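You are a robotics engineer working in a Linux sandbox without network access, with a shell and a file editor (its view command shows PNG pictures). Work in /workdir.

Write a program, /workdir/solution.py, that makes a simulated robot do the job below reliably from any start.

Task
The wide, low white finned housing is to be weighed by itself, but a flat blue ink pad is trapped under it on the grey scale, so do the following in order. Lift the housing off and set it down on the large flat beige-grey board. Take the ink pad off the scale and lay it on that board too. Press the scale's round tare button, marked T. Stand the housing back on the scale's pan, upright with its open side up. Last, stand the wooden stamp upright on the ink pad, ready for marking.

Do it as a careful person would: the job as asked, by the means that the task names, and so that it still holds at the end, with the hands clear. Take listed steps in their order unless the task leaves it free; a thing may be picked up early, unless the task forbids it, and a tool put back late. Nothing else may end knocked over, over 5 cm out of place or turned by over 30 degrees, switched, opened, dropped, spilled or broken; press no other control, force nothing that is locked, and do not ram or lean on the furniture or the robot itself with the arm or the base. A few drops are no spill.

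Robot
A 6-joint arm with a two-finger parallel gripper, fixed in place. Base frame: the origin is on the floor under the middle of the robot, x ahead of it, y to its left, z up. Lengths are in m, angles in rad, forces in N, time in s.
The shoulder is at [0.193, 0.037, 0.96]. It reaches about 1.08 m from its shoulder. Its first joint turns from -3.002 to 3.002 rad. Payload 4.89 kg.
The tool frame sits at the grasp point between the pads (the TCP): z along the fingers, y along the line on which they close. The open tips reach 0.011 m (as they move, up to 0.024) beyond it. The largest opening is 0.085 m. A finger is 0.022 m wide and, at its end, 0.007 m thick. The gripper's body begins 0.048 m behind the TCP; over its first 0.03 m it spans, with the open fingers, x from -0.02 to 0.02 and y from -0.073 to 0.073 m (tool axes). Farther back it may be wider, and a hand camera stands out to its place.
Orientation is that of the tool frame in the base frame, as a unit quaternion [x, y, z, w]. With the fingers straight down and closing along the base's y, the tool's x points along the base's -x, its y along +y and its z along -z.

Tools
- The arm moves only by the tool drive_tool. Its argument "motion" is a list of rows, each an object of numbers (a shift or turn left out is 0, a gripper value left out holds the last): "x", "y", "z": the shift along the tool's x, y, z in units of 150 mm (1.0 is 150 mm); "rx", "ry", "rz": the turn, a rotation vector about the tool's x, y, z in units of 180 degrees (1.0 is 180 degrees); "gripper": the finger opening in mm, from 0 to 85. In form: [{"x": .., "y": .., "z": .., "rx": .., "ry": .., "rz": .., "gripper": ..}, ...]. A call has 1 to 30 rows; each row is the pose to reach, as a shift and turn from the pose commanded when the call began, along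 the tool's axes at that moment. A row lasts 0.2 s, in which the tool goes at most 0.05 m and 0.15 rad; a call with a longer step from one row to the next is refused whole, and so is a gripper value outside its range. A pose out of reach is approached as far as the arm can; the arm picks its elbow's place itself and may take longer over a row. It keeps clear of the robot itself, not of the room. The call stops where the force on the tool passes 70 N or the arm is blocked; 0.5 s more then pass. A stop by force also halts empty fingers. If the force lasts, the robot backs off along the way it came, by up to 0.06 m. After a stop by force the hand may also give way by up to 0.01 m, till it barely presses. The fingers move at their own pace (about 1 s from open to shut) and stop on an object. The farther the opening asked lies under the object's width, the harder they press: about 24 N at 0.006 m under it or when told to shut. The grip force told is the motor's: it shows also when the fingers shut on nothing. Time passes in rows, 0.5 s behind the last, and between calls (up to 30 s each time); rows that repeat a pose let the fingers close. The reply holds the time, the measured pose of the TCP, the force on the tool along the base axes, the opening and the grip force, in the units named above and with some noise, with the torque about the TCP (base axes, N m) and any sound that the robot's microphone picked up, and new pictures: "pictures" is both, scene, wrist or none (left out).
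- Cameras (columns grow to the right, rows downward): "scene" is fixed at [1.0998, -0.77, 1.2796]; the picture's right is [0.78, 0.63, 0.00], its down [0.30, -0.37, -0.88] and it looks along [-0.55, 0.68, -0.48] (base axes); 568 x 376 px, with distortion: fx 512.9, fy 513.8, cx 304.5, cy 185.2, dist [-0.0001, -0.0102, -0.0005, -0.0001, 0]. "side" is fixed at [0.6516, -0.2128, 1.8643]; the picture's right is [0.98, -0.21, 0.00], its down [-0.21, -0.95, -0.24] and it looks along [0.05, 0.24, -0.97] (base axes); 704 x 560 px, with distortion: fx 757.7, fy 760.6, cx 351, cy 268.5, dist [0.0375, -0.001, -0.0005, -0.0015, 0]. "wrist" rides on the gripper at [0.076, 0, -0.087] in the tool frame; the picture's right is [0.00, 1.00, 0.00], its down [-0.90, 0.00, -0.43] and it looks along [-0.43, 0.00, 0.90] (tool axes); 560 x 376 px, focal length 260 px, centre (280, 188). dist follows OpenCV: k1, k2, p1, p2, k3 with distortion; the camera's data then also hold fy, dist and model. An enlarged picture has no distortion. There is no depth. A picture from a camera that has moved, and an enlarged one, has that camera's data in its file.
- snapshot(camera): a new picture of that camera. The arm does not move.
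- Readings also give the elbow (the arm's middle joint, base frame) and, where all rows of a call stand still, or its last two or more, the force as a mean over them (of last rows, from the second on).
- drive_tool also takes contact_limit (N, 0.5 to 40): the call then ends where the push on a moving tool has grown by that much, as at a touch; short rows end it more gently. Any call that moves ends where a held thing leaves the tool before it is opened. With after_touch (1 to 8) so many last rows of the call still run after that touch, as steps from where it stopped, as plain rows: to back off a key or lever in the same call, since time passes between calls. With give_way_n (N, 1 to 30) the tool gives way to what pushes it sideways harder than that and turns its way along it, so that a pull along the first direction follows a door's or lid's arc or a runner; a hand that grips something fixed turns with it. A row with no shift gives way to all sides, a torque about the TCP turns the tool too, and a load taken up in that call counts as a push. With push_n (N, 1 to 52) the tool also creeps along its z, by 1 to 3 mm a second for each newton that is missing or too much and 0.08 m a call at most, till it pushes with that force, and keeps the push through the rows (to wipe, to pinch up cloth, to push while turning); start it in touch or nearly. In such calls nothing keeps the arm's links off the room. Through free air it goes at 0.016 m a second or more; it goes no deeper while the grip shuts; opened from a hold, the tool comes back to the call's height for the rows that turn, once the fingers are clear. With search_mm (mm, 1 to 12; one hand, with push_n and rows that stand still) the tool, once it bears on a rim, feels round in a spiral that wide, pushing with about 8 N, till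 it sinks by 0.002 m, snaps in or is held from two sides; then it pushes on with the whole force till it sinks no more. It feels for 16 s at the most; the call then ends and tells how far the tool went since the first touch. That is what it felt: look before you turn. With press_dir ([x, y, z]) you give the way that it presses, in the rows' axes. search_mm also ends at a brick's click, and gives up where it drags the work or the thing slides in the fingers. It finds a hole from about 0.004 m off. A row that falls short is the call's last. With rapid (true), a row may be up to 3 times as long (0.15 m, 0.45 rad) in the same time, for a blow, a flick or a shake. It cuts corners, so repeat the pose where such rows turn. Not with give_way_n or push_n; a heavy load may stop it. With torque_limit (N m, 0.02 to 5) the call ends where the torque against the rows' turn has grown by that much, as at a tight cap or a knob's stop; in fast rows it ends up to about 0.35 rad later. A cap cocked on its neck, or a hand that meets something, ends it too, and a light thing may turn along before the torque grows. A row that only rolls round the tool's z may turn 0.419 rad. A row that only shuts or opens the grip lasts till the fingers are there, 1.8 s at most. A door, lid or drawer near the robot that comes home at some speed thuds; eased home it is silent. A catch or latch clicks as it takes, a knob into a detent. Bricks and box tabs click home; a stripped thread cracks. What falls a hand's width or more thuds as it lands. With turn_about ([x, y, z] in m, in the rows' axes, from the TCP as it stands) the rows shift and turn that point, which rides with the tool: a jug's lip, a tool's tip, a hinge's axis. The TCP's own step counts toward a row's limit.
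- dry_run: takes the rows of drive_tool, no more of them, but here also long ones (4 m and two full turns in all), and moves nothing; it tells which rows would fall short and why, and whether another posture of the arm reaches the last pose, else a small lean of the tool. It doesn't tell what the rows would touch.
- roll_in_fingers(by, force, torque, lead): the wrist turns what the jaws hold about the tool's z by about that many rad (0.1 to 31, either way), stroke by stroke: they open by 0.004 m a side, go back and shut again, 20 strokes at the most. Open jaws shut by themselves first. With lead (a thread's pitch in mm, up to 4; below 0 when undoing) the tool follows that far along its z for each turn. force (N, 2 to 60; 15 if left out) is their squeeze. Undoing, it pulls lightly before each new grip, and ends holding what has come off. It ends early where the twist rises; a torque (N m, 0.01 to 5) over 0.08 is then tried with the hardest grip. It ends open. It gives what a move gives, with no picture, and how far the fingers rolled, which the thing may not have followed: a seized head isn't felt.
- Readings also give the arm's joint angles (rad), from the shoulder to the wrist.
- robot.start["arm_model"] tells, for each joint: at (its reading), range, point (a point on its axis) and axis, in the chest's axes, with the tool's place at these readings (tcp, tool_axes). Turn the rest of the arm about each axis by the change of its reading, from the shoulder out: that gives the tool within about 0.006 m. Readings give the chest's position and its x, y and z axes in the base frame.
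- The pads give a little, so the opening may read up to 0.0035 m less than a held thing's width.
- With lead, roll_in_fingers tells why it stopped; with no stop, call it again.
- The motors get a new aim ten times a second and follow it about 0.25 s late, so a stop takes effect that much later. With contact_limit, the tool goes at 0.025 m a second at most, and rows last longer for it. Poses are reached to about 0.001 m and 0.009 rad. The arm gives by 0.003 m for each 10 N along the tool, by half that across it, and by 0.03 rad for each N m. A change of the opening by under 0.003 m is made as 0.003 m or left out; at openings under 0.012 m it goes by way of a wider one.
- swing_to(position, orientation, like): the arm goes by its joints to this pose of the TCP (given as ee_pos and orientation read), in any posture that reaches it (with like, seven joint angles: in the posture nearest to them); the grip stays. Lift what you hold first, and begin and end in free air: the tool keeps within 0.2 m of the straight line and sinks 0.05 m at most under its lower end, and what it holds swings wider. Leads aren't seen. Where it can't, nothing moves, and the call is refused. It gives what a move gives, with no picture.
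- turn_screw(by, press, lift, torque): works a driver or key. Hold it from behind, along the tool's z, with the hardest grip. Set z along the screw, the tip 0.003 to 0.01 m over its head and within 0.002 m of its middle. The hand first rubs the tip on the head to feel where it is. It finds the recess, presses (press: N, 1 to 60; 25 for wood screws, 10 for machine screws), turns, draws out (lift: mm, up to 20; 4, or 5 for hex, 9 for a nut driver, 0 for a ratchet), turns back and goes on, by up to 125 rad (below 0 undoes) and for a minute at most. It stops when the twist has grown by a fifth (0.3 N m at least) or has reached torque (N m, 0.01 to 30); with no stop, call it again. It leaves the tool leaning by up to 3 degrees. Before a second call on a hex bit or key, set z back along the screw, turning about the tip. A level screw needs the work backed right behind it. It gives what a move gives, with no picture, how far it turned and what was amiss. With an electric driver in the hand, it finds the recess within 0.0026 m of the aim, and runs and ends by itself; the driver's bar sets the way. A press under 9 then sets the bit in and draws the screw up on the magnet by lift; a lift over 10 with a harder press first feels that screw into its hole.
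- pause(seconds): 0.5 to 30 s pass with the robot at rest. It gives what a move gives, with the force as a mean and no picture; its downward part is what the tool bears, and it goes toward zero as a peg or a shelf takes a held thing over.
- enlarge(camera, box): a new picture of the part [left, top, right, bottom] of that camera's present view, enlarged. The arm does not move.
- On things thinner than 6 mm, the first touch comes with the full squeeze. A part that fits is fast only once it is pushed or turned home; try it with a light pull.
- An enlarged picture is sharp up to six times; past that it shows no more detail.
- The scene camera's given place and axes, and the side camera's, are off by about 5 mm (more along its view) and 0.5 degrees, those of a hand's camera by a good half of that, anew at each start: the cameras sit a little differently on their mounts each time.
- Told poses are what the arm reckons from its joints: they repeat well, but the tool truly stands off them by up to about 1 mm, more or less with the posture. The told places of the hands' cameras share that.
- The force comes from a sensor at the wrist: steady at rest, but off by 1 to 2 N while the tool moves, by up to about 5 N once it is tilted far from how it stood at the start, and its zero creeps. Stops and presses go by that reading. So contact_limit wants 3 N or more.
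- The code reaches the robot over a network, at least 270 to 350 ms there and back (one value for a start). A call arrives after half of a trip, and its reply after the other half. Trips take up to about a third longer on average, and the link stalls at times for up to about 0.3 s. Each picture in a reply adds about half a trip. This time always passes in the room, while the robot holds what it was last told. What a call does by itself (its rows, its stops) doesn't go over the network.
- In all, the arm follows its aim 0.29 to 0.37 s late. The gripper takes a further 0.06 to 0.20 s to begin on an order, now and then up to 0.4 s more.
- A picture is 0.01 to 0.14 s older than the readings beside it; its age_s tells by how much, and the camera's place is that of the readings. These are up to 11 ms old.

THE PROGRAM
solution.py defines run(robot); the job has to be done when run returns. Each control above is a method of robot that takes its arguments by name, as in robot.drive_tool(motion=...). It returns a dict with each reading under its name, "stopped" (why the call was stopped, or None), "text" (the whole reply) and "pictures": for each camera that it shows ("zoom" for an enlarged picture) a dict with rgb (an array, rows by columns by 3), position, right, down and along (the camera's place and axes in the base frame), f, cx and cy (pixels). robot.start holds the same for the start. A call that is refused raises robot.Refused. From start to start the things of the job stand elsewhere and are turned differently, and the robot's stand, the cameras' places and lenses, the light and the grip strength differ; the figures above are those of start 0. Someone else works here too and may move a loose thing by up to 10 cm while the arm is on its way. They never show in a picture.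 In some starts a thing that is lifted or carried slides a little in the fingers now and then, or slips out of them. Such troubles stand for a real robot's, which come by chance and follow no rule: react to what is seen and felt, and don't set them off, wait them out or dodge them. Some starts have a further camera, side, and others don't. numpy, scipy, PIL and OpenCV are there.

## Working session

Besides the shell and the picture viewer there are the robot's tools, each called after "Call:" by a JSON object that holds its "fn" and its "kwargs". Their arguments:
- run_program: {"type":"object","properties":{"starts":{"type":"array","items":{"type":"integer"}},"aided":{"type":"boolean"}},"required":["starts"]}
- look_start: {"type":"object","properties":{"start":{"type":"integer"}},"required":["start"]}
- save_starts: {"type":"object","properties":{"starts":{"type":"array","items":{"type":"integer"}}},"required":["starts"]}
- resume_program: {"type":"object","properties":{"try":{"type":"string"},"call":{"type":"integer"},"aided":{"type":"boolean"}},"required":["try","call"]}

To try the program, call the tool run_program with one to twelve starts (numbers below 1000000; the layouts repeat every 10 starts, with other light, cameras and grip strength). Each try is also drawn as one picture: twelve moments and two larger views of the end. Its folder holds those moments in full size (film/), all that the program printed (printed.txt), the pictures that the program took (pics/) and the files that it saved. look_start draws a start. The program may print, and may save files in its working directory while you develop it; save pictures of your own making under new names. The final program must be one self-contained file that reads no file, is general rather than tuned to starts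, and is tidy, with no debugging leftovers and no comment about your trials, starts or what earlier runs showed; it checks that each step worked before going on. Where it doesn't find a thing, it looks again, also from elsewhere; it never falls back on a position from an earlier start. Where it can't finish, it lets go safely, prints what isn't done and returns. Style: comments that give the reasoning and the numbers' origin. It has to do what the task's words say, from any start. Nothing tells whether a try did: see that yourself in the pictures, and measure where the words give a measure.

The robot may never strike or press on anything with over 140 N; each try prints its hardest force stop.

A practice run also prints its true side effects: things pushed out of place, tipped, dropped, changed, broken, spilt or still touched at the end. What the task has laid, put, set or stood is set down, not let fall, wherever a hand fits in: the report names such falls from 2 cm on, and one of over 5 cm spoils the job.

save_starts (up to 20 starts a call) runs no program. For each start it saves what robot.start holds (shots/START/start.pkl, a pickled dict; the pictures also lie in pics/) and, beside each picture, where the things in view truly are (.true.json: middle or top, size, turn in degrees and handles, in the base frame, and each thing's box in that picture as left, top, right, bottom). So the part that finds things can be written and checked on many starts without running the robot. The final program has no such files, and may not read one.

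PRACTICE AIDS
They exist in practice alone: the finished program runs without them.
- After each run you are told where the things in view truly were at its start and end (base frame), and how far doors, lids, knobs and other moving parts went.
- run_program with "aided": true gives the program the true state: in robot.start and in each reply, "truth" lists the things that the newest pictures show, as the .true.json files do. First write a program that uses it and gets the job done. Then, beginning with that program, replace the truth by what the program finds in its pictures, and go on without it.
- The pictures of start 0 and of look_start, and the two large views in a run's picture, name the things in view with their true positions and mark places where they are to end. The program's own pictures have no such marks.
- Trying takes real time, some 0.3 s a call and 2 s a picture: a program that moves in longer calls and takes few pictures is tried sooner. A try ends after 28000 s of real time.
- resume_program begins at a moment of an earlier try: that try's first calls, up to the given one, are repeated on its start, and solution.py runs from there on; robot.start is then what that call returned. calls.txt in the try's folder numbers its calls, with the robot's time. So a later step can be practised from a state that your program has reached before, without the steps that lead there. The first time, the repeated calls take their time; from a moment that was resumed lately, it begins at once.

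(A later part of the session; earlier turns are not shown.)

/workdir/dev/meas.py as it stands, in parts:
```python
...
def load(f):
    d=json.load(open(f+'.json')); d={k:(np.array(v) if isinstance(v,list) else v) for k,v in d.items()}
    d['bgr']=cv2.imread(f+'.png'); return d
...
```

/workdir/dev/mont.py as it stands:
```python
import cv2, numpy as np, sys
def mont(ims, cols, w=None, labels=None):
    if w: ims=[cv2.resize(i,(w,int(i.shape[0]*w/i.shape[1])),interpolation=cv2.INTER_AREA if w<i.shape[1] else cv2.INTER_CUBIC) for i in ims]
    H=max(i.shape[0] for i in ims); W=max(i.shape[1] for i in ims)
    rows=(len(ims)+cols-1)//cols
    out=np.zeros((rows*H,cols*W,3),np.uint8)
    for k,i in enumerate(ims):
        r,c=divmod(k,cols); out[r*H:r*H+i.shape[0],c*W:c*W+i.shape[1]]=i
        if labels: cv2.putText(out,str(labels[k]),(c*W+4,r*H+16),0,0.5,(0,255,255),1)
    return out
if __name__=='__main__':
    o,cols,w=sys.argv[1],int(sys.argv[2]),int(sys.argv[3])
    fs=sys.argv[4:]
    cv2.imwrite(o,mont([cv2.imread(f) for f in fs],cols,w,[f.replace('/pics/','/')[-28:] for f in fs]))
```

View /workdir/dev/out/a.png

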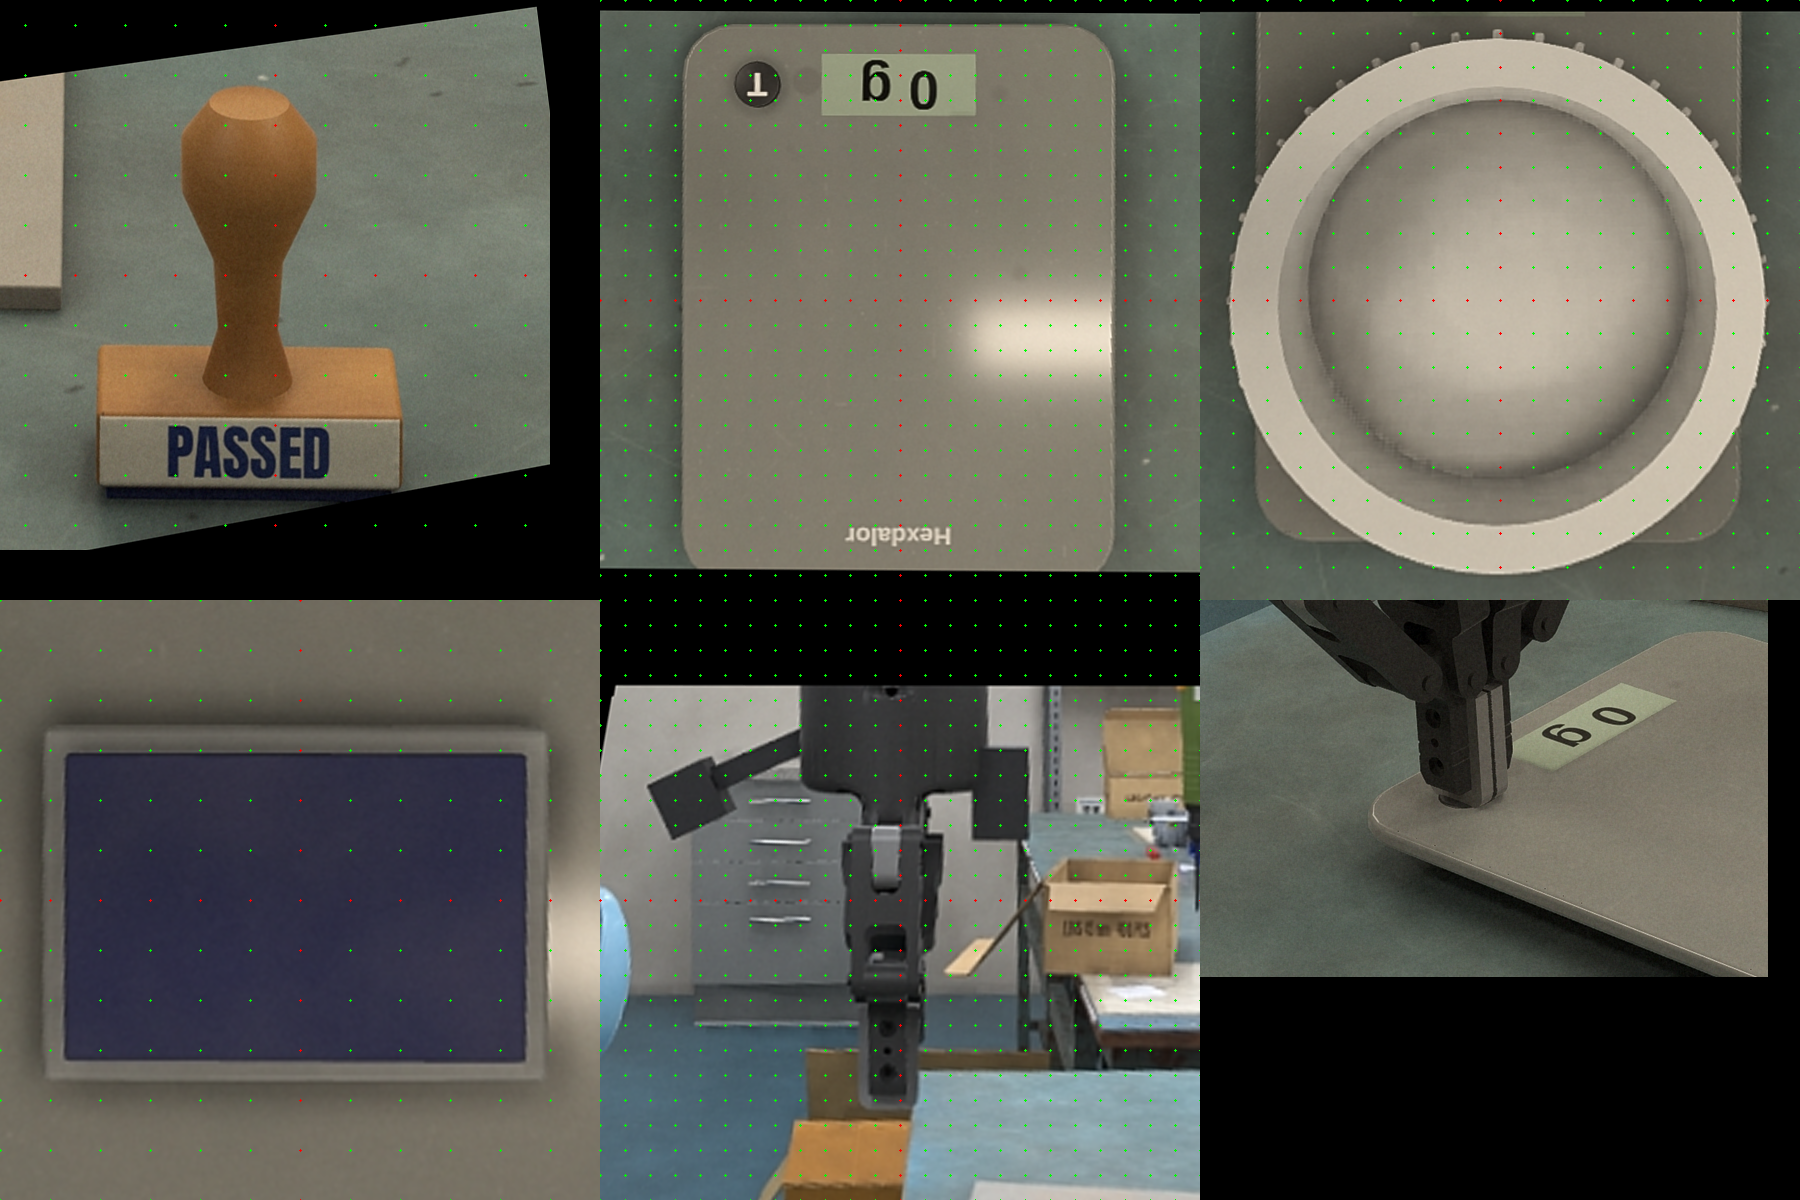

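```bash
cd /workdir; cat > dev/p1_geom.py <<'E'
"""Weigh the housing by itself, then stand the stamp on the ink pad.

The wrist camera finds each thing by fitting its known shape. Every move of a thing goes
look, grip, carry low, set down by touch, look again, and is repeated if that last look
does not show it in its place. Poses are 4x4 matrices in the base frame, lengths are in m.
"""
import cv2
import numpy as np
from scipy.optimize import least_squares
from scipy.spatial.transform import Rotation

# Length, width and height. A thing's frame is at the middle of its foot, z up, x lengthwise.
SIZE = {
    "housing": (0.162, 0.162, 0.034),
    "pad": (0.100, 0.070, 0.012),
    "stamp": (0.060, 0.028, 0.074),
    "board": (0.418, 0.300, 0.006),
    "scale": (0.220, 0.170, 0.018),
}
# Details of the shapes, measured in enlarged pictures.
RING_RADII = (0.065, 0.0795)         # the flat ring on top of the housing's wall
PAN = (0.018, 0.0, 0.018)            # middle of the pan, in the scale's frame
BUTTON = (-0.086, -0.055, 0.021)     # top of the tare button, in the scale's frame
KNOB_HEIGHT = 0.061                  # middle of the widest band of the stamp's knob
USUAL_TABLE_HEIGHT = 0.76            # starts the first search; the height is then measured


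class Unfinished(Exception):
    """A step could not be done; the message tells why."""


# ---------------------------------------------------------------------------- geometry

def frame(position=(0, 0, 0), turn=(0, 0, 0)):
    """Pose from a position and a rotation vector."""
    pose = np.eye(4)
    pose[:3, :3] = Rotation.from_rotvec(turn).as_matrix()
    pose[:3, 3] = position
    return pose


def upright(position, yaw=0.0):
    return frame(position, (0, 0, yaw))


def transform(pose, points):
    return np.asarray(points) @ pose[:3, :3].T + pose[:3, 3]


def yaw_of(pose):
    return np.arctan2(pose[1, 0] - pose[0, 1], pose[0, 0] + pose[1, 1])


def tilt_of(pose):
    return np.arccos(np.clip(pose[2, 2], -1, 1))


def difference(a, b):
    """Distance and angle between two poses."""
    return (np.linalg.norm(a[:3, 3] - b[:3, 3]),
            Rotation.from_matrix(a[:3, :3].T @ b[:3, :3]).magnitude())


def turns(count):
    return np.linspace(-np.pi, np.pi, count, endpoint=False)


def box_corners(length, width, bottom, top):
    return np.array([(x, y, z) for z in (bottom, top)
                     for x, y in np.array([(1, 1), (-1, 1), (-1, -1), (1, -1)])
                     * (length / 2, width / 2)])


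def circle(radius, height, count=16):
    angle = turns(count)
    return np.c_[radius * np.cos(angle), radius * np.sin(angle), np.full(count, height)]


def hull_points(name):
    """Points that span a thing, in its own frame."""
    length, width, height = SIZE[name]
    if name == "housing":
        return np.r_[circle(length / 2, 0), circle(length / 2, height)]
    if name == "stamp":
        return np.r_[box_corners(length, width, 0, 0.019), circle(0.013, height - 0.004, 8)]
    return box_corners(length, width, 0, height)


def distance_to(name, pose, points):
    """Level distance from points to a thing's footprint; below zero inside it."""
    length, width, height = SIZE[name]
    offset = points[..., :2] - transform(pose, (0, 0, height / 2))[:2]
    if name in ("housing", "stamp"):
        radius = np.linalg.norm(transform(pose, hull_points(name))[:, :2]
                                - transform(pose, (0, 0, height / 2))[:2], axis=1).max()
        return np.linalg.norm(offset, axis=-1) - radius
    beyond = np.abs(offset @ upright((0, 0, 0), yaw_of(pose))[:2, :2]) - (length / 2, width / 2)
    return np.linalg.norm(np.maximum(beyond, 0), axis=-1) + np.minimum(beyond.max(axis=-1), 0)


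def top_of(name, pose):
    return transform(pose, hull_points(name))[:, 2].max()


# ---------------------------------------------------------------------------- the hand's shape

FINGERS_DOWN = frame(turn=(0, np.pi, 0))
OPEN = 0.085


def hand_pose(position, yaw=0.0, lean=0.0, roll=0.0):
    """Tool pose whose camera faces along yaw; a positive lean swings the fingers that way."""
    return upright(position, yaw) @ frame(turn=(roll, -lean, 0)) @ FINGERS_DOWN


def backed_off(tool, distance):
    return tool @ frame((0, 0, -distance))


def tip_reach(opening):
    """How far the fingertips stand beyond the TCP.

    The fingers swing on 0.057 m links: 0.011 m when open, 0.024 m at the most.
    """
    sine = (opening / 2 - 0.0065) / 0.0572
    return 0.0238 - 0.0572 * (1 - np.sqrt(1 - sine ** 2))


def hand_balls(opening):
    """Rows of x, y, z, radius (tool frame) that cover fingers, links, camera and wrist."""
    side, tip = opening / 2, tip_reach(opening)
    finger = [(0.006, side + 0.005, tip - 0.005, 0.005), (-0.006, side + 0.005, tip - 0.005, 0.005),
              (0, side + 0.008, tip - 0.025, 0.012), (0, side + 0.015, tip - 0.050, 0.020),
              (0, 0.053, -0.068, 0.022)]
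    body = [(0.078, 0, -0.10, 0.022), (-0.046, 0, -0.10, 0.022), (0, 0, -0.12, 0.045),
            (0, 0, -0.18, 0.050), (0, 0, -0.24, 0.065)]
    return np.r_[finger, np.array(finger) * (1, -1, 1, 1), body]

E
cat > dev/p3_arm.py <<'E'

# ---------------------------------------------------------------------------- the arm

class Arm:
    """Moves the tool to poses given in the base frame, and keeps the last readings."""

    # Link lengths, from the joints' points in robot.start["arm_model"].
    TOOL_LENGTH, WRIST_LINK, SIDE_OFFSET = 0.242, 0.100, 0.134
    MOST_STRETCH = 0.805    # upper arm and forearm make 0.817 m; the elbow stays a little bent
    MOST_ROLL = 2.95        # the last joint ends at 3.05 rad

    def __init__(self, robot):
        self.robot = robot
        self.reading = robot.start
        self.clicks = 0
        chest = np.array(robot.start["chest axes"]).T
        self.shoulder = robot.start["chest position"] + chest @ robot.start["arm_model"]["point"][0]

    @property
    def pose(self):
        turn = Rotation.from_quat(self.reading["orientation"]).as_rotvec()
        return frame(self.reading["ee_pos"], turn)

    @property
    def opening(self):
        return self.reading["opening"]

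    def posture(self, tools):
        """For tool poses: first joint's angle, last joint's angle, and the forearm's end."""
        y, z = tools[..., :3, 1], tools[..., :3, 2]
        wrist = tools[..., :3, 3] - self.TOOL_LENGTH * z - self.shoulder
        radius = np.maximum(np.hypot(wrist[..., 0], wrist[..., 1]), self.SIDE_OFFSET)
        swing = np.arctan2(wrist[..., 1], wrist[..., 0]) - np.arcsin(self.SIDE_OFFSET / radius)
        side = np.stack([-np.sin(swing), np.cos(swing), 0 * swing], axis=-1)
        link = np.cross(z, side)
        link /= np.linalg.norm(link, axis=-1, keepdims=True)
        roll = np.arctan2((y * link).sum(-1), (y * np.cross(link, z)).sum(-1))
        return swing, roll, self.shoulder + wrist - self.WRIST_LINK * link - self.SIDE_OFFSET * side

    def reaches(self, tools):
        _, roll, forearm = self.posture(tools)
        stretch = np.linalg.norm(forearm - self.shoulder, axis=-1)
        # Under 0.25 m the elbow is folded nearly to its end.
        return (stretch > 0.25) & (stretch < self.MOST_STRETCH) & (np.abs(roll) < self.MOST_ROLL)

    def coordinates(self, tool):
        """x, y, z, yaw, lean, roll for hand_pose, the yaw counted as the last joint turns.

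        A straight line in these never winds that joint over its end.
        """
        swing, roll, _ = self.posture(tool)
        level = tool @ FINGERS_DOWN
        yaw = yaw_of(level)
        yaw += 2 * np.pi * np.round((swing - roll - yaw) / (2 * np.pi))
        tilt = Rotation.from_matrix((upright((0, 0, 0), -yaw) @ level)[:3, :3]).as_rotvec()
        return np.r_[tool[:3, 3], yaw, -tilt[1], tilt[0]]

    def drive(self, rows, **options):
        self.reading = self.robot.drive_tool(motion=rows, **options)
        self.clicks += "click" in str(self.reading.get("heard", ""))
        return not self.reading["stopped"]

    def follow(self, path, speed, opening=None, **options):
        """Go through the poses of path at speed (m/s). False if the move was stopped."""
        path = np.array([self.pose, *path])
        # A row lasts 0.2 s; it turns by 0.12 rad at the most, of the 0.15 rad allowed.
        turn_step = min(0.12, speed * 1.2)
        steps = np.array([difference(a, b) for a, b in zip(path, path[1:])])
        rows_so_far = np.r_[0, np.cumsum((steps / (0.2 * speed, turn_step)).max(axis=1) + 1e-6)]
        count = int(np.ceil(rows_so_far[-1]))
        poses = []
        for at in np.interp(np.arange(1, count + 1) * rows_so_far[-1] / count,
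                            rows_so_far, np.arange(len(path))):
            index = min(int(at), len(path) - 2)
            step = np.linalg.inv(path[index]) @ path[index + 1]
            turn = Rotation.from_matrix(step[:3, :3]).as_rotvec()
            poses.append(path[index] @ frame(step[:3, 3] * (at - index), turn * (at - index)))
        # A call takes 30 rows, and 20 keep its whole turn under half a circle.
        for first in range(0, count, 20):
            origin = np.linalg.inv(self.pose)
            rows = []
            for pose in poses[first:first + 20]:
                step = origin @ pose
                values = np.r_[step[:3, 3] / 0.15,
                               Rotation.from_matrix(step[:3, :3]).as_rotvec() / np.pi]
                rows.append(dict(zip(("x", "y", "z", "rx", "ry", "rz"), values.tolist())))
                if opening is not None:
                    rows[-1]["gripper"] = 1000 * opening
            if not self.drive(rows, **options):
                return False
        return True

    def feel(self, tool, force):
        """Creep straight to a pose. True if a touch of that force ended the move before."""
        return not self.follow([tool], 0.02, contact_limit=force)

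    def grip(self, opening):
        self.drive([{"gripper": 1000 * opening}] * 2)

    def steady_force(self):
        """Upward force on the tool, as a mean at rest."""
        self.reading = self.robot.pause(seconds=0.5)
        return self.reading["mean force"][2]

E
cat > dev/p4_job.py <<'E'

# ---------------------------------------------------------------------------- the job

# For each thing: the fingers' opening on the way in, and what the opening reads when it is held.
APPROACH_OPENING = {"housing": 0.046, "pad": OPEN, "stamp": 0.056}
HELD_OPENING = {"housing": (0.012, 0.024), "pad": (0.064, 0.074), "stamp": (0.020, 0.031)}
CARRY_SPEED = {"housing": 0.08, "pad": 0.08, "stamp": 0.06}
FREE_SPEED = 0.2
STANDOFF = 0.06         # from here the camera sees the whole thing between the fingers
CARRY_GAP = 0.012       # a carried thing clears what is under it by this, so a slip is a short fall
MOST_LEAN = np.radians(57)      # farther, and the wrist joints come down to the table
ATTEMPTS = 6


class Job:
    def __init__(self, robot):
        self.arm = Arm(robot)
        self.eye = Eye(robot)
        self.things = {}                # name: pose where it was last seen
        self.table = USUAL_TABLE_HEIGHT
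        self.held = None                # name of the thing in the fingers
        self.in_hand = None             # its pose in the tool frame

    # ------------------------------------------------------------ free space

    def ground(self, points, radius=0.0, without=None):
        """Height of the highest known thing within radius of each point, seen from above."""
        height = np.full(points.shape[:-1], self.table)
        for name, pose in self.things.items():
            if name not in (without, self.held):
                near = distance_to(name, pose, points) < radius
                height = np.where(near, np.maximum(height, top_of(name, pose)), height)
        return height

    def headroom(self, tools, opening, margin, without=None):
        """For tool poses: the least height of hand and wrist over what is under them."""
        balls = hand_balls(opening)
        centres = tools[:, None, :3, 3] + np.einsum("nij,bj->nbi", tools[:, :3, :3], balls[:, :3])
        centres = np.concatenate([centres, self.arm.posture(tools)[2][:, None]], axis=1)
        radii = np.r_[balls[:, 3], 0.065]
        return (centres[..., 2] - radii - self.ground(centres, radii + margin, without)).min(axis=1)

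    def load_points(self, tools):
        """Where the held thing's outline, middle included, would be at these tool poses."""
        points = hull_points(self.held)
        points = np.r_[points, (points + np.roll(points, 1, axis=0)) / 2, points / 2]
        return np.array([transform(tool @ self.in_hand, points) for tool in tools])

    def route(self, goal, bulge=0.0):
        """Poses to goal, bowed sideways by bulge and raised just enough to clear all things."""
        start, end = self.arm.coordinates(self.arm.pose), self.arm.coordinates(goal)
        level = end[:2] - start[:2]
        length = np.linalg.norm(level) + abs(bulge) + 0.1 * np.linalg.norm(end[3:] - start[3:])
        share = np.linspace(0, 1, 2 + int(length / 0.008))[:, None]
        line = start + share * (end - start)
        sideways = np.array([-level[1], level[0]]) / max(np.linalg.norm(level), 1e-6)
        line[:, :2] += bulge * np.sin(np.pi * share) * sideways
        tools = np.array([hand_pose(row[:3], *row[3:]) for row in line])
        if self.held:
            points = self.load_points(tools)
            room = (points[..., 2] - self.ground(points, 0.012)).min(axis=1)
            lift = CARRY_GAP - np.minimum(room, self.headroom(tools, self.arm.opening, 0.01))
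        else:
            lift = 0.02 - self.headroom(tools, OPEN, 0.02)
        # Ramps of 1 in 1 lead up to each rise and down from it.
        needed = line[:, 2] + np.maximum(lift, 0)
        tools[:, 2, 3] = (needed - length * np.abs(share - share.T)).max(axis=1)
        return tools

    def travel(self, goal, opening):
        """Take the empty hand to goal, over everything on the way."""
        if not self.arm.follow([*self.route(goal), goal], FREE_SPEED, opening):
            raise Unfinished(f"the arm was stopped on its way: {self.arm.reading['stopped']}")

    def carry_route(self, goal):
        """The low way to goal: round tall things rather than over them, and clear of the stamp."""
        def cost(bulge):
            tools = self.route(goal, bulge)
            points = self.load_points(tools)
            value = abs(bulge) + 10 * points[..., 2].min(axis=1).max()
            value += 10 * (not self.arm.reaches(tools).all())
            # The table ends on the robot's side, so stay at least as far out as the two ends.
            value += 10 * max(0, tools[[0, -1], 0, 3].min() - 0.03 - tools[:, 0, 3].min())
            if self.held != "stamp" and "stamp" in self.things:
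                gap = distance_to("stamp", self.things["stamp"], points).min(axis=1)
                value += 4 * np.maximum(0.05 - gap, 0).mean()
            # A thing that came down on the tare button would press it.
            button = transform(self.things["scale"], BUTTON)
            return value + 0.2 * (np.linalg.norm(points[..., :2] - button[:2], axis=-1).min() < 0.02)
        far = np.linalg.norm(goal[:2, 3] - self.arm.pose[:2, 3]) > 0.05
        return self.route(goal, min(np.linspace(-0.18, 0.18, 13), key=cost) if far else 0.0)

    # ------------------------------------------------------------ looking

    def view_pose(self, target, distance, yaw):
        """A tool pose in reach that shows target in the picture's upper, unhidden half."""
        seen_at = np.array([0.076 - 0.17 * distance, 0, -0.087 + 0.98 * distance])
        choices = []
        for turn in turns(16):
            for lean in np.radians([0, 15, -15, 30, -30, 45, -45]):
                tool = hand_pose(target, yaw + turn, lean) @ frame(-seen_at)
                # The view is steepest with the hand upright or leaning back.
                choices.append((0.3 * abs(turn) + (lean if lean > 0 else -0.6 * lean), tool))
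        tools = np.array([tool for _, tool in sorted(choices, key=lambda choice: choice[0])])
        good = self.arm.reaches(tools) & (self.headroom(tools, OPEN, 0.02) > 0.03)
        return tools[good][0] if good.any() else None

    def look_at(self, target, distance, yaw=None):
        """Go where the camera sees target and take a picture; None if no such pose is in reach."""
        if yaw is None:
            yaw = self.arm.coordinates(self.arm.pose)[3]
        tool = self.view_pose(target, distance, yaw)
        if tool is None:
            return None
        self.travel(tool, OPEN)
        return self.eye.picture()

    def spot(self, name, view):
        """Find a thing in a picture, and note where it is."""
        pose = self.eye.find(name, view, self)
        if pose is not None:
            self.things[name] = pose
        return pose is not None

    def survey(self, names):
        """Look the table over from high up, part by part, until the named things are found."""
        missing = list(names)
        for x, y, distance, yaw in ((0.70, 0.0, 0.58, 0), (0.92, -0.15, 0.50, 0),
                                    (0.65, -0.25, 0.45, 1.5), (0.65, 0.22, 0.50, -1.5),
                                    (0.92, 0.18, 0.45, 0), (0.90, -0.35, 0.40, -1.0),
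                                    (0.55, 0.0, 0.45, 0), (0.78, -0.08, 0.40, 2.5)):
            view = self.look_at(np.array([x, y, self.table]), distance, yaw)
            if view:
                missing = [name for name in missing if not self.spot(name, view)]
            if not missing:
                return
        raise Unfinished("could not find the " + " and the ".join(missing))

    def locate(self, name):
        """Measure a thing from near: where it was, from other sides, then anywhere on the table."""
        distance = {"board": 0.45, "scale": 0.30, "housing": 0.28}.get(name, 0.25)
        for searched in (False, True):
            if name in self.things:
                yaw = self.arm.coordinates(self.arm.pose)[3]
                for turn, farther in ((0, 1.0), (1.6, 1.3), (-1.6, 1.3)):
                    middle = transform(self.things[name], (0, 0, SIZE[name][2] / 2))
                    view = self.look_at(middle, distance * farther, yaw + turn)
                    if view and self.spot(name, view):
                        return
            if not searched:
                self.survey([name])
        raise Unfinished(f"could not get a clear view of the {name}")

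    # ------------------------------------------------------------ choosing the grip and the place

    def grips(self, name):
        """Possible tool poses in the thing's own frame."""
        if name == "housing":
            # Far too wide for the jaws, so they pinch its wall. With the TCP at the ring the
            # tips end 0.004 m over the bowl's floor.
            wall = (sum(RING_RADII) / 2 + 0.0005, 0, SIZE[name][2])
            return [upright((0, 0, 0), angle) @ hand_pose(wall, side * np.pi / 2)
                    for angle in turns(16) for side in (-1, 1)]
        if name == "pad":
            # Only its width fits the jaws; the tips end 0.002 m over what it lies on.
            return [hand_pose((0, 0, tip_reach(SIZE[name][1]) + 0.002), yaw) for yaw in (0, np.pi)]
        # The knob is round, so any side will do. Leaning gives more reach, and lets a lying
        # stamp be turned upright; that takes the very tips, for the table is close under them.
        return [hand_pose((0, 0, KNOB_HEIGHT), yaw, lean) @ frame((0, 0, depth - tip_reach(0.027)))
                for yaw in turns(24) for lean in np.radians([0, 15, -15, 30, -30, 45, -45, 55, -55])
                for depth in (0.016, 0.006)]

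    def usable(self, tools, name):
        """Which tool poses are in reach, with their way in, and leave the hand clear of all else."""
        good = -tools[:, 2, 2] > np.cos(MOST_LEAN)
        for back in (0, STANDOFF):
            good &= self.arm.reaches(backed_off(tools, back))
        return good & (self.headroom(tools, APPROACH_OPENING[name], 0.004, without=name) > 0)

    def plan(self, name, goals):
        """The grip and the goal that need the least leaning and turning, or None."""
        grips = np.array(self.grips(name))
        takes = self.things[name] @ grips
        # Jaws that close on a slope would drive the thing into the table.
        good = self.usable(takes, name) & (np.abs(takes[:, 2, 1]) < 0.35)
        now = self.arm.coordinates(self.arm.pose)
        best, best_cost = None, np.inf
        for grip, take in zip(grips[good], takes[good]):
            first = self.arm.coordinates(take)
            cost = 2 * np.hypot(*first[4:]) + 0.1 * abs(first[3] - now[3]) + self.crowding(take, name)
            cost += 20 * (np.linalg.norm(grip[:3, 3] - (0, 0, KNOB_HEIGHT)) if name == "stamp" else 0)
            if cost >= best_cost:
                continue
            puts = np.array([goal for goal, _ in goals]) @ grip
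            for index in np.flatnonzero(self.usable(puts, name)):
                total = cost + goals[index][1]
                if total < best_cost:
                    total += (0.2 * abs(self.arm.coordinates(puts[index])[3] - first[3])
                              + self.crowding(puts[index], name))
                if total < best_cost:
                    best, best_cost = (grip, goals[index][0]), total
        return best

    def crowding(self, tool, name):
        """A cost for having the hand within 0.03 m of something else that it could hit."""
        return float(self.headroom(tool[None], APPROACH_OPENING[name], 0.03, without=name)[0] < 0)

    def board_goals(self, name):
        """Places on the board, with costs: the pad towards scale and stamp, the housing opposite."""
        board = self.things["board"]
        length, width, height = SIZE["board"]
        ends = transform(board, [(side * 0.085, 0, height) for side in (-1, 1)])
        ways = [sum(np.linalg.norm(end - self.things[other][:3, 3]) for other in ("scale", "stamp"))
                for end in ends]
        pad_end = int(np.argmin(ways))
        wish = ends[pad_end if name == "pad" else 1 - pad_end]
        radius = np.linalg.norm(hull_points(name)[:, :2], axis=1).max()
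        goals = []
        for x in np.linspace(-0.085, 0.085, 5):
            for y in (-0.04, 0, 0.04):
                place = transform(board, (x, y, height))
                if self.ground(place, radius + 0.015, without=name) < place[2] + 0.002:
                    goals += [(upright(place, yaw_of(board) + yaw), 10 * np.linalg.norm(place - wish))
                              for yaw in turns(12)]
        return goals

    def goals(self, name, support):
        """Poses, each with a cost, in which the thing would stand on its support."""
        if support == "board":
            return self.board_goals(name)
        base = self.things[support]
        place = transform(base, PAN if support == "scale" else (0, 0, SIZE["pad"][2]))
        # The stamp fits the felt best lengthwise.
        return [(upright(place, yaw_of(base) + yaw), 2 * abs(np.sin(yaw)) * (name == "stamp"))
                for yaw in turns(24)]

    def stands_on(self, name, support):
        """Whether the last looks show the thing level, and well within its support."""
        pose, base = self.things[name], self.things[support]
        top = PAN if support == "scale" else (0, 0, SIZE[support][2])
        offset = pose[:3, 3] - transform(base, top)
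        if tilt_of(pose) > np.radians(6) or abs(offset[2]) > 0.005:
            return False
        if support == "board":
            return distance_to(support, base, transform(pose, hull_points(name))).max() < -0.015
        # The pan is 0.14 m wide; the felt leaves the stamp 0.016 m on each side.
        return np.hypot(*offset[:2]) < (0.015 if support == "scale" else 0.012)

    # ------------------------------------------------------------ handling

    def holding(self, name):
        least, most = HELD_OPENING[name]
        return least < self.arm.opening < most

    def let_go(self, name):
        """Open the fingers and draw them out along their length."""
        self.arm.grip(APPROACH_OPENING[name])
        self.held = None
        self.arm.follow([backed_off(self.arm.pose, STANDOFF)], 0.1)

    def pick(self, name, support):
        """Take hold of the thing. Gives the pose it is to have on its support, or None."""
        for _ in range(ATTEMPTS):
            plan = self.plan(name, self.goals(name, support))
            if plan is None:
                raise Unfinished(f"no grip on the {name} is in reach and clear of other things")
            grip, goal = plan
            planned = self.things[name]
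            self.travel(backed_off(planned @ grip, STANDOFF), APPROACH_OPENING[name])
            # Someone may have moved it meanwhile, so only a look from right here counts.
            if not self.spot(name, self.eye.picture()):
                self.locate(name)
                continue
            shift, turn = difference(planned, self.things[name])
            if shift < 0.008 and turn < 0.15:
                break
        else:
            return None
        take = self.things[name] @ grip
        self.arm.follow([backed_off(take, STANDOFF - 0.01)], 0.1)
        if self.arm.feel(take, 5) and difference(self.arm.pose, take)[0] > 0.004:
            self.let_go(name)
            return None
        self.arm.grip(0)
        if not self.holding(name):
            self.let_go(name)
            return None
        self.held, self.in_hand = name, np.linalg.inv(grip)
        return goal

    def put(self, name, support, goal):
        """Carry the held thing to goal and set it down by touch. False if it was lost."""
        route = self.carry_route(goal @ np.linalg.inv(self.in_hand))
        arrived = self.arm.follow(route, CARRY_SPEED[name])
        self.things[name] = self.arm.pose @ self.in_hand
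        view = self.eye.picture()
        if not (arrived and self.holding(name)):
            self.let_go(name)
            return False
        below = frame((0, 0, -0.006)) @ goal @ np.linalg.inv(self.in_hand)
        self.arm.feel(below, 6)
        self.things[name] = goal
        self.let_go(name)
        return True

    def transfer(self, name, support):
        """Stand a thing on its support, and see that it does."""
        self.locate(support)
        self.locate(name)
        for _ in range(ATTEMPTS):
            goal = self.pick(name, support)
            set_down = goal is not None and self.put(name, support, goal)
            self.locate(name)
            self.locate(support)
            if set_down and self.stands_on(name, support):
                return
        raise Unfinished(f"the {name} would not come to stand on the {support}")

    def tare(self):
        """Press the button with the shut fingertips until it clicks."""
        for force in (5, 12, 25, 40):
            self.locate("scale")
            button = transform(self.things["scale"], BUTTON)
            touch = hand_pose(button + (0, 0, tip_reach(0)), yaw_of(self.things["scale"]))
            self.travel(backed_off(touch, 0.04), 0)
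            self.arm.grip(0)
            clicks = self.arm.clicks
            self.arm.feel(backed_off(touch, -0.004 - 0.0003 * force), force)
            self.arm.follow([backed_off(touch, STANDOFF)], 0.1)
            if self.arm.clicks > clicks:
                return
        raise Unfinished("the tare button did not click")

    def prepare(self):
        self.survey(["housing", "scale", "board", "stamp"])
        middle = self.things["housing"][:3, 3] + (-0.03, 0, 0.02)
        for yaw, lean, roll, distance in ((0, 0, 0, 0.3), (1.7, -0.3, 0, 0.26), (-1.7, 0.0, 0.2, 0.26), (-2.6, -0.4, -0.2, 0.36)):
            seen_at = np.array([0.076 - 0.24 * distance, 0, -0.087 + 0.97 * distance])
            tool = hand_pose(middle, yaw - 0.3, lean, roll) @ frame(-seen_at)
            self.travel(tool, OPEN)
            self.eye.picture('calib')


def run(robot):
    job = Job(robot)
    try:
        job.prepare()
        job.transfer("housing", "board")
        job.transfer("pad", "board")
        job.tare()
        job.transfer("housing", "scale")
        job.transfer("stamp", "pad")
    except Unfinished as why:
        print("NOT DONE", why)
E
cat > dev/p2_aided.py <<'E'
import pickle, sys
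NAMES={'housing':'wide downlight housing','pad':'ink pad','stamp':'rubber stamp','board':'grey work board','scale':'kitchen scale pan'}
LOG=[]
def true_pose(reply,name):
    T={o['name']:o for o in reply.get('truth',[])}
    o=T.get(NAMES[name])
    if o is None: return None
    if name=='scale':
        return upright(np.array(o['top'])-PAN,0.0)
    return upright(np.array(o['centre'])-(0,0,SIZE[name][2]/2),np.radians(o['yaw']))
class Eye:
    def __init__(s,robot): s.robot=robot
    def picture(s,tag=''):
        r=s.robot.snapshot(camera='wrist'); r['tag']=tag or sys._getframe(1).f_code.co_name; LOG.append(r); return r
    def find(s,name,view,job):
        view.setdefault('asked',[]).append(name)
        T={o['name']:o for o in view['truth']}
        if T.get(NAMES[name],{}).get('tilt',0)>30: raise Unfinished('tipped '+name)
        return true_pose(view,name)
E
cat > dev/p5_trace.py <<'E'

_drive=Arm.drive; _last={}
def note(r):
    for o in r.get('truth',[]):
        if 'size' in o and 'centre' in o:
            k=(o['centre'],o['yaw'],o['tilt'])
            if o['name'] in _last and (np.abs(np.subtract(k[0],_last[o['name']][0])).max()>0.0015 or abs(k[1]-_last[o['name']][1])>2 or abs(k[2]-_last[o['name']][2])>1): print('      TRUE',o['name'],k)
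            _last[o['name']]=k
def drive(self,rows,**o):
    ok=_drive(self,rows,**o); r=self.reading
    f=sys._getframe(1); names=[]
    while f and f.f_code.co_name!='run': names.append(f.f_code.co_name); f=f.f_back
    c=self.coordinates(self.pose)
    print('%6.1f'%r['time'],'<'.join(n for n in names[:4] if n not in('follow','transfer','wrapped'))[:28].ljust(28),np.round(c,3).tolist(),'Fz',r['ft_force'][2],'op',r['opening'],r.get('heard',''),(r['stopped'] or '')[:55])
    return ok
Arm.drive=drive
_pic=Eye.picture
def picture(s,*a):
    r=_pic(s,*(a or [sys._getframe(1).f_code.co_name])); note(r); return r
Eye.picture=picture
_run=run
def run(robot):
    note(robot.start)
    try: _run(robot)
    finally: pickle.dump(LOG,open('log.pkl','wb'))
E
cat dev/p1_geom.py dev/p2_aided.py dev/p3_arm.py dev/p4_job.py dev/p5_trace.py > solution.py; python3 -c "import solution"
```

```text
(no output)
```

Call:
{"fn": "run_program", "kwargs": {"starts": [0,4], "aided": true}}

```text
start 0: the program ran to its end; ended at 211 s after 99 calls; force stops 0; side effects: stamp tipped; picture: runs/004_start0/film.png
truly, at the start (base frame, m): wide downlight housing middle [0.748, -0.11, 0.807], turned -90.0 degrees; grey work board middle [0.649, 0.207, 0.763], turned 6.0 degrees; kitchen scale tare button middle [0.644, -0.165, 0.779], slid to -0.0 (shut 0.0, open 0.002); kitchen scale pan top [0.748, -0.11, 0.778], turned -90.0 degrees; rubber stamp middle [0.986, -0.245, 0.797], turned -32.0 degrees
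truly, at the end (base frame, m): wide downlight housing middle [0.749, -0.113, 0.795], turned -76.0 degrees; grey work board middle [0.649, 0.208, 0.763], turned 7.0 degrees; ink pad middle [0.722, 0.229, 0.772], turned -119.0 degrees; kitchen scale tare button middle [0.644, -0.165, 0.779], slid to -0.0 (shut 0.0, open 0.002); kitchen scale pan top [0.748, -0.11, 0.778], turned -90.0 degrees; rubber stamp middle [0.783, 0.175, 0.779], turned 69.0 degrees; kitchen scale middle [0.73, -0.11, 0.769], turned -90.0 degrees
truly, parts that move: kitchen scale tare button slides from 0 (shut) to 2 (open) mm: -0 at the start, -0 to 1.5 on the way, -0 at the end
.0184  
 159.2 put                          [0.706, -0.128, 0.823, -0.142, 0.006, 0.006] Fz -2.6 op 0.0184  
 161.0 put                          [0.738, -0.182, 0.824, -0.132, -0.004, 0.004] Fz -2.7 op 0.0184  
      TRUE wide downlight housing ([0.749, -0.112, 0.811], -75.0, 3)
 163.6 feel<put                     [0.738, -0.182, 0.812, -0.132, -0.004, 0.004] Fz -2.4 op 0.0184  stopped in row 5: the force on the tool changed by as m
 165.6 grip<let_go<put              [0.738, -0.182, 0.812, -0.134, 0.004, -0.004] Fz -0.1 op 0.046  
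 167.4 let_go<put                   [0.738, -0.182, 0.872, -0.132, 0.004, -0.004] Fz -0.4 op 0.046  
 169.3 travel<look_at<locate        [0.777, -0.113, 0.982, -0.134, 0.0, 0.0] Fz -0.6 op 0.0848  
      TRUE wide downlight housing ([0.749, -0.113, 0.795], -76.0, 0)
 171.0 travel<look_at<locate        [0.755, -0.114, 0.976, -0.134, 0.002, 0.004] Fz 0.3 op 0.0848  
 174.4 travel<look_at<locate        [0.766, 0.211, 0.929, -0.134, 0.0, -0.004] Fz 0.0 op 0.0848  
 179.5 travel<look_at<locate        [0.938, -0.237, 0.949, -0.137, 0.521, 0.001] Fz -1.9 op 0.0848  
 182.8 travel<pick                  [0.968, -0.245, 0.886, -0.032, 0.261, -0.002] Fz -0.6 op 0.056  
 184.5 pick                         [0.971, -0.245, 0.876, -0.032, 0.259, -0.002] Fz -0.5 op 0.056  
 188.1 feel<pick                    [0.984, -0.245, 0.828, -0.032, 0.265, 0.004] Fz -0.7 op 0.056  
 190.1 grip<pick                    [0.984, -0.245, 0.829, -0.032, 0.265, 0.004] Fz -0.5 op 0.0264  
 195.3 put                          [0.878, -0.047, 0.84, -0.649, 0.257, 0.002] Fz 0.2 op 0.026  
 200.3 put                          [0.776, 0.137, 0.847, -1.22, 0.264, 0.001] Fz -0.9 op 0.0256  
 203.0 put                          [0.734, 0.217, 0.858, -1.465, 0.26, 0.002] Fz -0.5 op 0.0256  
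      TRUE ink pad ([0.723, 0.227, 0.772], -118.0, 0)
      TRUE rubber stamp ([0.736, 0.2, 0.824], -131.0, 46)
 205.1 feel<put                     [0.734, 0.217, 0.855, -1.465, 0.26, 0.002] Fz 0.6 op 0.0256  stopped in row 3: the force on the tool changed by as m
 207.1 grip<let_go<put              [0.734, 0.217, 0.855, -1.465, 0.26, 0.002] Fz 0.0 op 0.0568  
 209.0 let_go<put                   [0.733, 0.233, 0.913, -1.465, 0.26, 0.002] Fz -0.6 op 0.0568  
 210.7 travel<look_at<locate        [0.737, 0.182, 0.974, -1.465, 0.004, -0.002] Fz -0.2 op 0.0852  
      TRUE ink pad ([0.722, 0.229, 0.772], -119.0, 0)
      TRUE rubber stamp ([0.783, 0.175, 0.779], 69.0, 91)
NOT DONE tipped stamp

start 4: the program ran to its end; ended at 224 s after 111 calls; force stops 0; side effects: none; picture: runs/004_start4/film.png
truly, at the start (base frame, m): wide downlight housing middle [0.648, -0.21, 0.807], turned -90.0 degrees; grey work board middle [0.724, 0.122, 0.763], turned 17.0 degrees; kitchen scale tare button middle [0.544, -0.265, 0.779], slid to -0.0 (shut 0.0, open 0.002); kitchen scale pan top [0.648, -0.21, 0.778], turned -90.0 degrees; rubber stamp middle [1.044, -0.298, 0.797], turned -36.0 degrees
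truly, at the end (base frame, m): wide downlight housing middle [0.647, -0.212, 0.795], turned -105.0 degrees; grey work board middle [0.724, 0.122, 0.763], turned 17.0 degrees; ink pad middle [0.643, 0.096, 0.772], turned -103.0 degrees; kitchen scale tare button middle [0.544, -0.265, 0.779], slid to -0.0 (shut 0.0, open 0.002); kitchen scale pan top [0.648, -0.21, 0.778], turned -90.0 degrees; rubber stamp middle [0.643, 0.095, 0.815], turned -106.0 degrees; kitchen scale middle [0.63, -0.21, 0.769], turned -90.0 degrees
truly, parts that move: kitchen scale tare button slides from 0 (shut) to 2 (open) mm: -0 at the start, -0 to 1 on the way, -0 at the end
84, -0.0, -0.002] Fz 0.3 op 0.0465  
 166.2 grip<pick                    [0.744, -0.098, 0.8, 0.184, -0.001, -0.006] Fz -0.2 op 0.0184  
 170.9 put                          [0.656, -0.282, 0.823, 0.128, 0.005, 0.01] Fz -2.8 op 0.0184  
      TRUE wide downlight housing ([0.646, -0.212, 0.808], -105.0, 3)
 173.2 feel<put                     [0.657, -0.282, 0.814, 0.128, 0.004, 0.004] Fz -2.2 op 0.0184  stopped in row 5: the force on the tool changed by as m
 175.0 grip<let_go<put              [0.657, -0.282, 0.814, 0.128, -0.002, -0.004] Fz -0.2 op 0.0455  
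 176.8 let_go<put                   [0.658, -0.281, 0.874, 0.128, -0.002, -0.004] Fz -0.3 op 0.0455  
 179.5 travel<look_at<locate        [0.675, -0.208, 0.983, 0.128, -0.002, 0.006] Fz -0.6 op 0.0851  
      TRUE wide downlight housing ([0.647, -0.212, 0.795], -105.0, 0)
 181.2 travel<look_at<locate        [0.655, -0.207, 0.975, 0.128, 0.002, -0.006] Fz -0.1 op 0.0851  
 184.3 travel<look_at<locate        [0.676, 0.101, 0.931, 0.128, -0.004, 0.0] Fz 0.3 op 0.0851  
 188.5 travel<look_at<locate        [0.995, -0.305, 0.95, 0.133, 0.521, 0.004] Fz 1.4 op 0.0851  
 190.7 travel<pick                  [1.006, -0.294, 0.888, -0.112, 0.529, 0.003] Fz 0.6 op 0.0564  
 192.4 pick                         [1.01, -0.294, 0.88, -0.099, 0.523, -0.006] Fz 0.8 op 0.0564  
 196.1 feel<pick                    [1.036, -0.297, 0.836, -0.112, 0.527, 0.003] Fz 0.6 op 0.0564  
 198.2 grip<pick                    [1.036, -0.297, 0.836, -0.112, 0.527, 0.003] Fz 0.8 op 0.0265  
 203.4 put                          [0.876, -0.138, 0.849, -0.575, 0.524, 0.003] Fz -0.4 op 0.0265  
 208.4 put                          [0.712, 0.032, 0.855, -1.062, 0.524, 0.003] Fz -0.8 op 0.0265  
 211.2 put                          [0.64, 0.105, 0.865, -1.274, 0.526, -0.003] Fz -1.4 op 0.026  
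      TRUE rubber stamp ([0.642, 0.095, 0.827], -106.0, 0)
 213.9 feel<put                     [0.641, 0.104, 0.853, -1.274, 0.526, -0.003] Fz 0.1 op 0.026  stopped in row 5: the force on the tool changed by as m
 215.9 grip<let_go<put              [0.641, 0.104, 0.853, -1.274, 0.526, -0.003] Fz 0.1 op 0.0564  
 217.7 let_go<put                   [0.632, 0.133, 0.905, -1.273, 0.526, -0.001] Fz -1.5 op 0.0564  
 220.7 travel<look_at<locate        [0.653, 0.065, 0.973, -1.27, -0.006, 0.001] Fz -0.3 op 0.0851  
      TRUE rubber stamp ([0.643, 0.095, 0.815], -106.0, 0)
 223.4 travel<look_at<locate        [0.654, 0.063, 0.93, -1.27, 0.0, 0.003] Fz -0.5 op 0.0851
```

```bash
cd /workdir; cut -c1-150 runs/004_start0/printed.txt | sed -n 1,62p | grep -v 'look_at'; python3 - <<'E'
import pickle,cv2,sys
sys.path.insert(0,'dev')
from mont import mont
L=pickle.load(open('runs/004_start0/log.pkl','rb'))
sel=[i for i,r in enumerate(L) if r['tag'] in('calib','put')]+[len(L)-3,len(L)-1,0,1]
cv2.imwrite('dev/out/a.png',mont([L[i]['pictures']['wrist']['rgb'][...,::-1].copy() for i in sel],4,420,[f"{i} {L[i]['tag']}" for i in sel]))
E
```

```text
   7.1 travel<prepare               [0.722, -0.112, 1.015, -0.303, 0.006, 0.003] Fz 0.2 op 0.0852  
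  11.8 travel<prepare               [0.729, -0.049, 0.964, 1.403, -0.302, 0.003] Fz 0.5 op 0.0852  
  17.5 travel<prepare               [0.697, -0.09, 0.969, -0.946, -0.096, 0.14] Fz 0.3 op 0.0852  
  20.3 travel<prepare               [0.683, -0.109, 0.972, -1.995, 0.002, 0.202] Fz -0.4 op 0.0852  
  23.7 travel<prepare               [0.641, -0.181, 1.051, -2.905, -0.404, -0.202] Fz -1.6 op 0.0852  
  54.5 travel<pick                  [0.72, -0.043, 0.884, -2.749, -0.0, -0.002] Fz 0.3 op 0.0464  
  56.3 pick                         [0.72, -0.043, 0.874, -2.751, -0.002, -0.002] Fz 0.1 op 0.0464  
  59.9 feel<pick                    [0.721, -0.043, 0.824, -2.751, -0.002, -0.002] Fz 0.7 op 0.0464  
  62.0 grip<pick                    [0.721, -0.043, 0.823, -2.743, 0.001, -0.006] Fz 0.4 op 0.018  
  68.0 put                          [0.556, 0.222, 0.81, -2.663, 0.004, -0.001] Fz 0.0 op 0.018  
  69.6 put                          [0.53, 0.262, 0.812, -2.642, 0.001, -0.002] Fz 0.2 op 0.0172  
      TRUE wide downlight housing ([0.565, 0.202, 0.797], -79.0, 3)
  72.2 feel<put                     [0.53, 0.262, 0.802, -2.64, 0.0, 0.0] Fz 0.5 op 0.0176  stopped in row 5: the force on the tool changed by as m
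  75.1 grip<let_go<put              [0.53, 0.262, 0.801, -2.64, -0.002, 0.009] Fz 0.5 op 0.046  
  76.9 let_go<put                   [0.529, 0.262, 0.862, -2.64, -0.002, 0.009] Fz -0.5 op 0.046  
      TRUE wide downlight housing ([0.565, 0.201, 0.783], -79.0, 0)
  98.3 travel<pick                  [0.748, -0.111, 0.856, -1.568, 0.001, -0.004] Fz 0.4 op 0.0852  
 100.2 pick                         [0.748, -0.11, 0.846, -1.576, 0.003, -0.006] Fz 0.2 op 0.0852  
 103.8 feel<pick                    [0.748, -0.11, 0.796, -1.565, 0.004, 0.007] Fz 0.5 op 0.0852  
 105.9 grip<pick                    [0.748, -0.11, 0.796, -1.565, 0.004, 0.007] Fz 0.5 op 0.07  
 111.0 put                          [0.736, 0.185, 0.798, -1.955, -0.005, -0.004] Fz -0.7 op 0.07  
 112.4 put                          [0.733, 0.216, 0.796, -1.982, 0.001, 0.004] Fz -0.6 op 0.07  
      TRUE ink pad ([0.733, 0.215, 0.783], -114.0, 0)
 115.1 feel<put                     [0.734, 0.215, 0.784, -1.991, -0.001, 0.006] Fz 0.2 op 0.07  stopped in row 5: the force on the tool changed by as
 116.9 grip<let_go<put              [0.734, 0.215, 0.784, -1.991, -0.002, 0.008] Fz 0.3 op 0.0852  
 118.7 let_go<put                   [0.734, 0.216, 0.844, -1.991, 0.001, -0.003] Fz -0.3 op 0.0852  
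      TRUE ink pad ([0.734, 0.215, 0.772], -114.0, 0)
 131.8 travel<tare                  [0.644, -0.166, 0.845, 0.004, -0.002, -0.004] Fz 0.4 op 0.0  
 133.2 grip<tare                    [0.644, -0.166, 0.844, 0.002, -0.004, -0.004] Fz 0.4 op 0.0  
 136.8 feel<tare                    [0.644, -0.165, 0.803, 0.002, -0.002, -0.004] Fz 1.9 op 0.0 click stopped in row 12: the force on the tool changed
 138.6 tare                         [0.643, -0.164, 0.864, -0.006, 0.006, 0.0] Fz -0.1 op 0.0  
 146.6 travel<pick                  [0.551, 0.13, 0.859, -0.196, -0.001, 0.006] Fz 0.2 op 0.0464  
 148.4 pick                         [0.55, 0.13, 0.851, -0.206, 0.004, 0.0] Fz 0.2 op 0.0464  
 152.0 feel<pick                    [0.55, 0.13, 0.799, -0.196, 0.001, -0.006] Fz 0.1 op 0.0464  
 154.0 grip<pick                    [0.55, 0.13, 0.8, -0.196, -0.005, -0.011] Fz 0.9 op 0.0184  
 159.2 put                          [0.706, -0.128, 0.823, -0.142, 0.006, 0.006] Fz -2.6 op 0.0184  
 161.0 put                          [0.738, -0.182, 0.824, -0.132, -0.004, 0.004] Fz -2.7 op 0.0184  
      TRUE wide downlight housing ([0.749, -0.112, 0.811], -75.0, 3)
 163.6 feel<put                     [0.738, -0.182, 0.812, -0.132, -0.004, 0.004] Fz -2.4 op 0.0184  stopped in row 5: the force on the tool changed b
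 165.6 grip<let_go<put              [0.738, -0.182, 0.812, -0.134, 0.004, -0.004] Fz -0.1 op 0.046  
 167.4 let_go<put                   [0.738, -0.182, 0.872, -0.132, 0.004, -0.004] Fz -0.4 op 0.046  
      TRUE wide downlight housing ([0.749, -0.113, 0.795], -76.0, 0)
```

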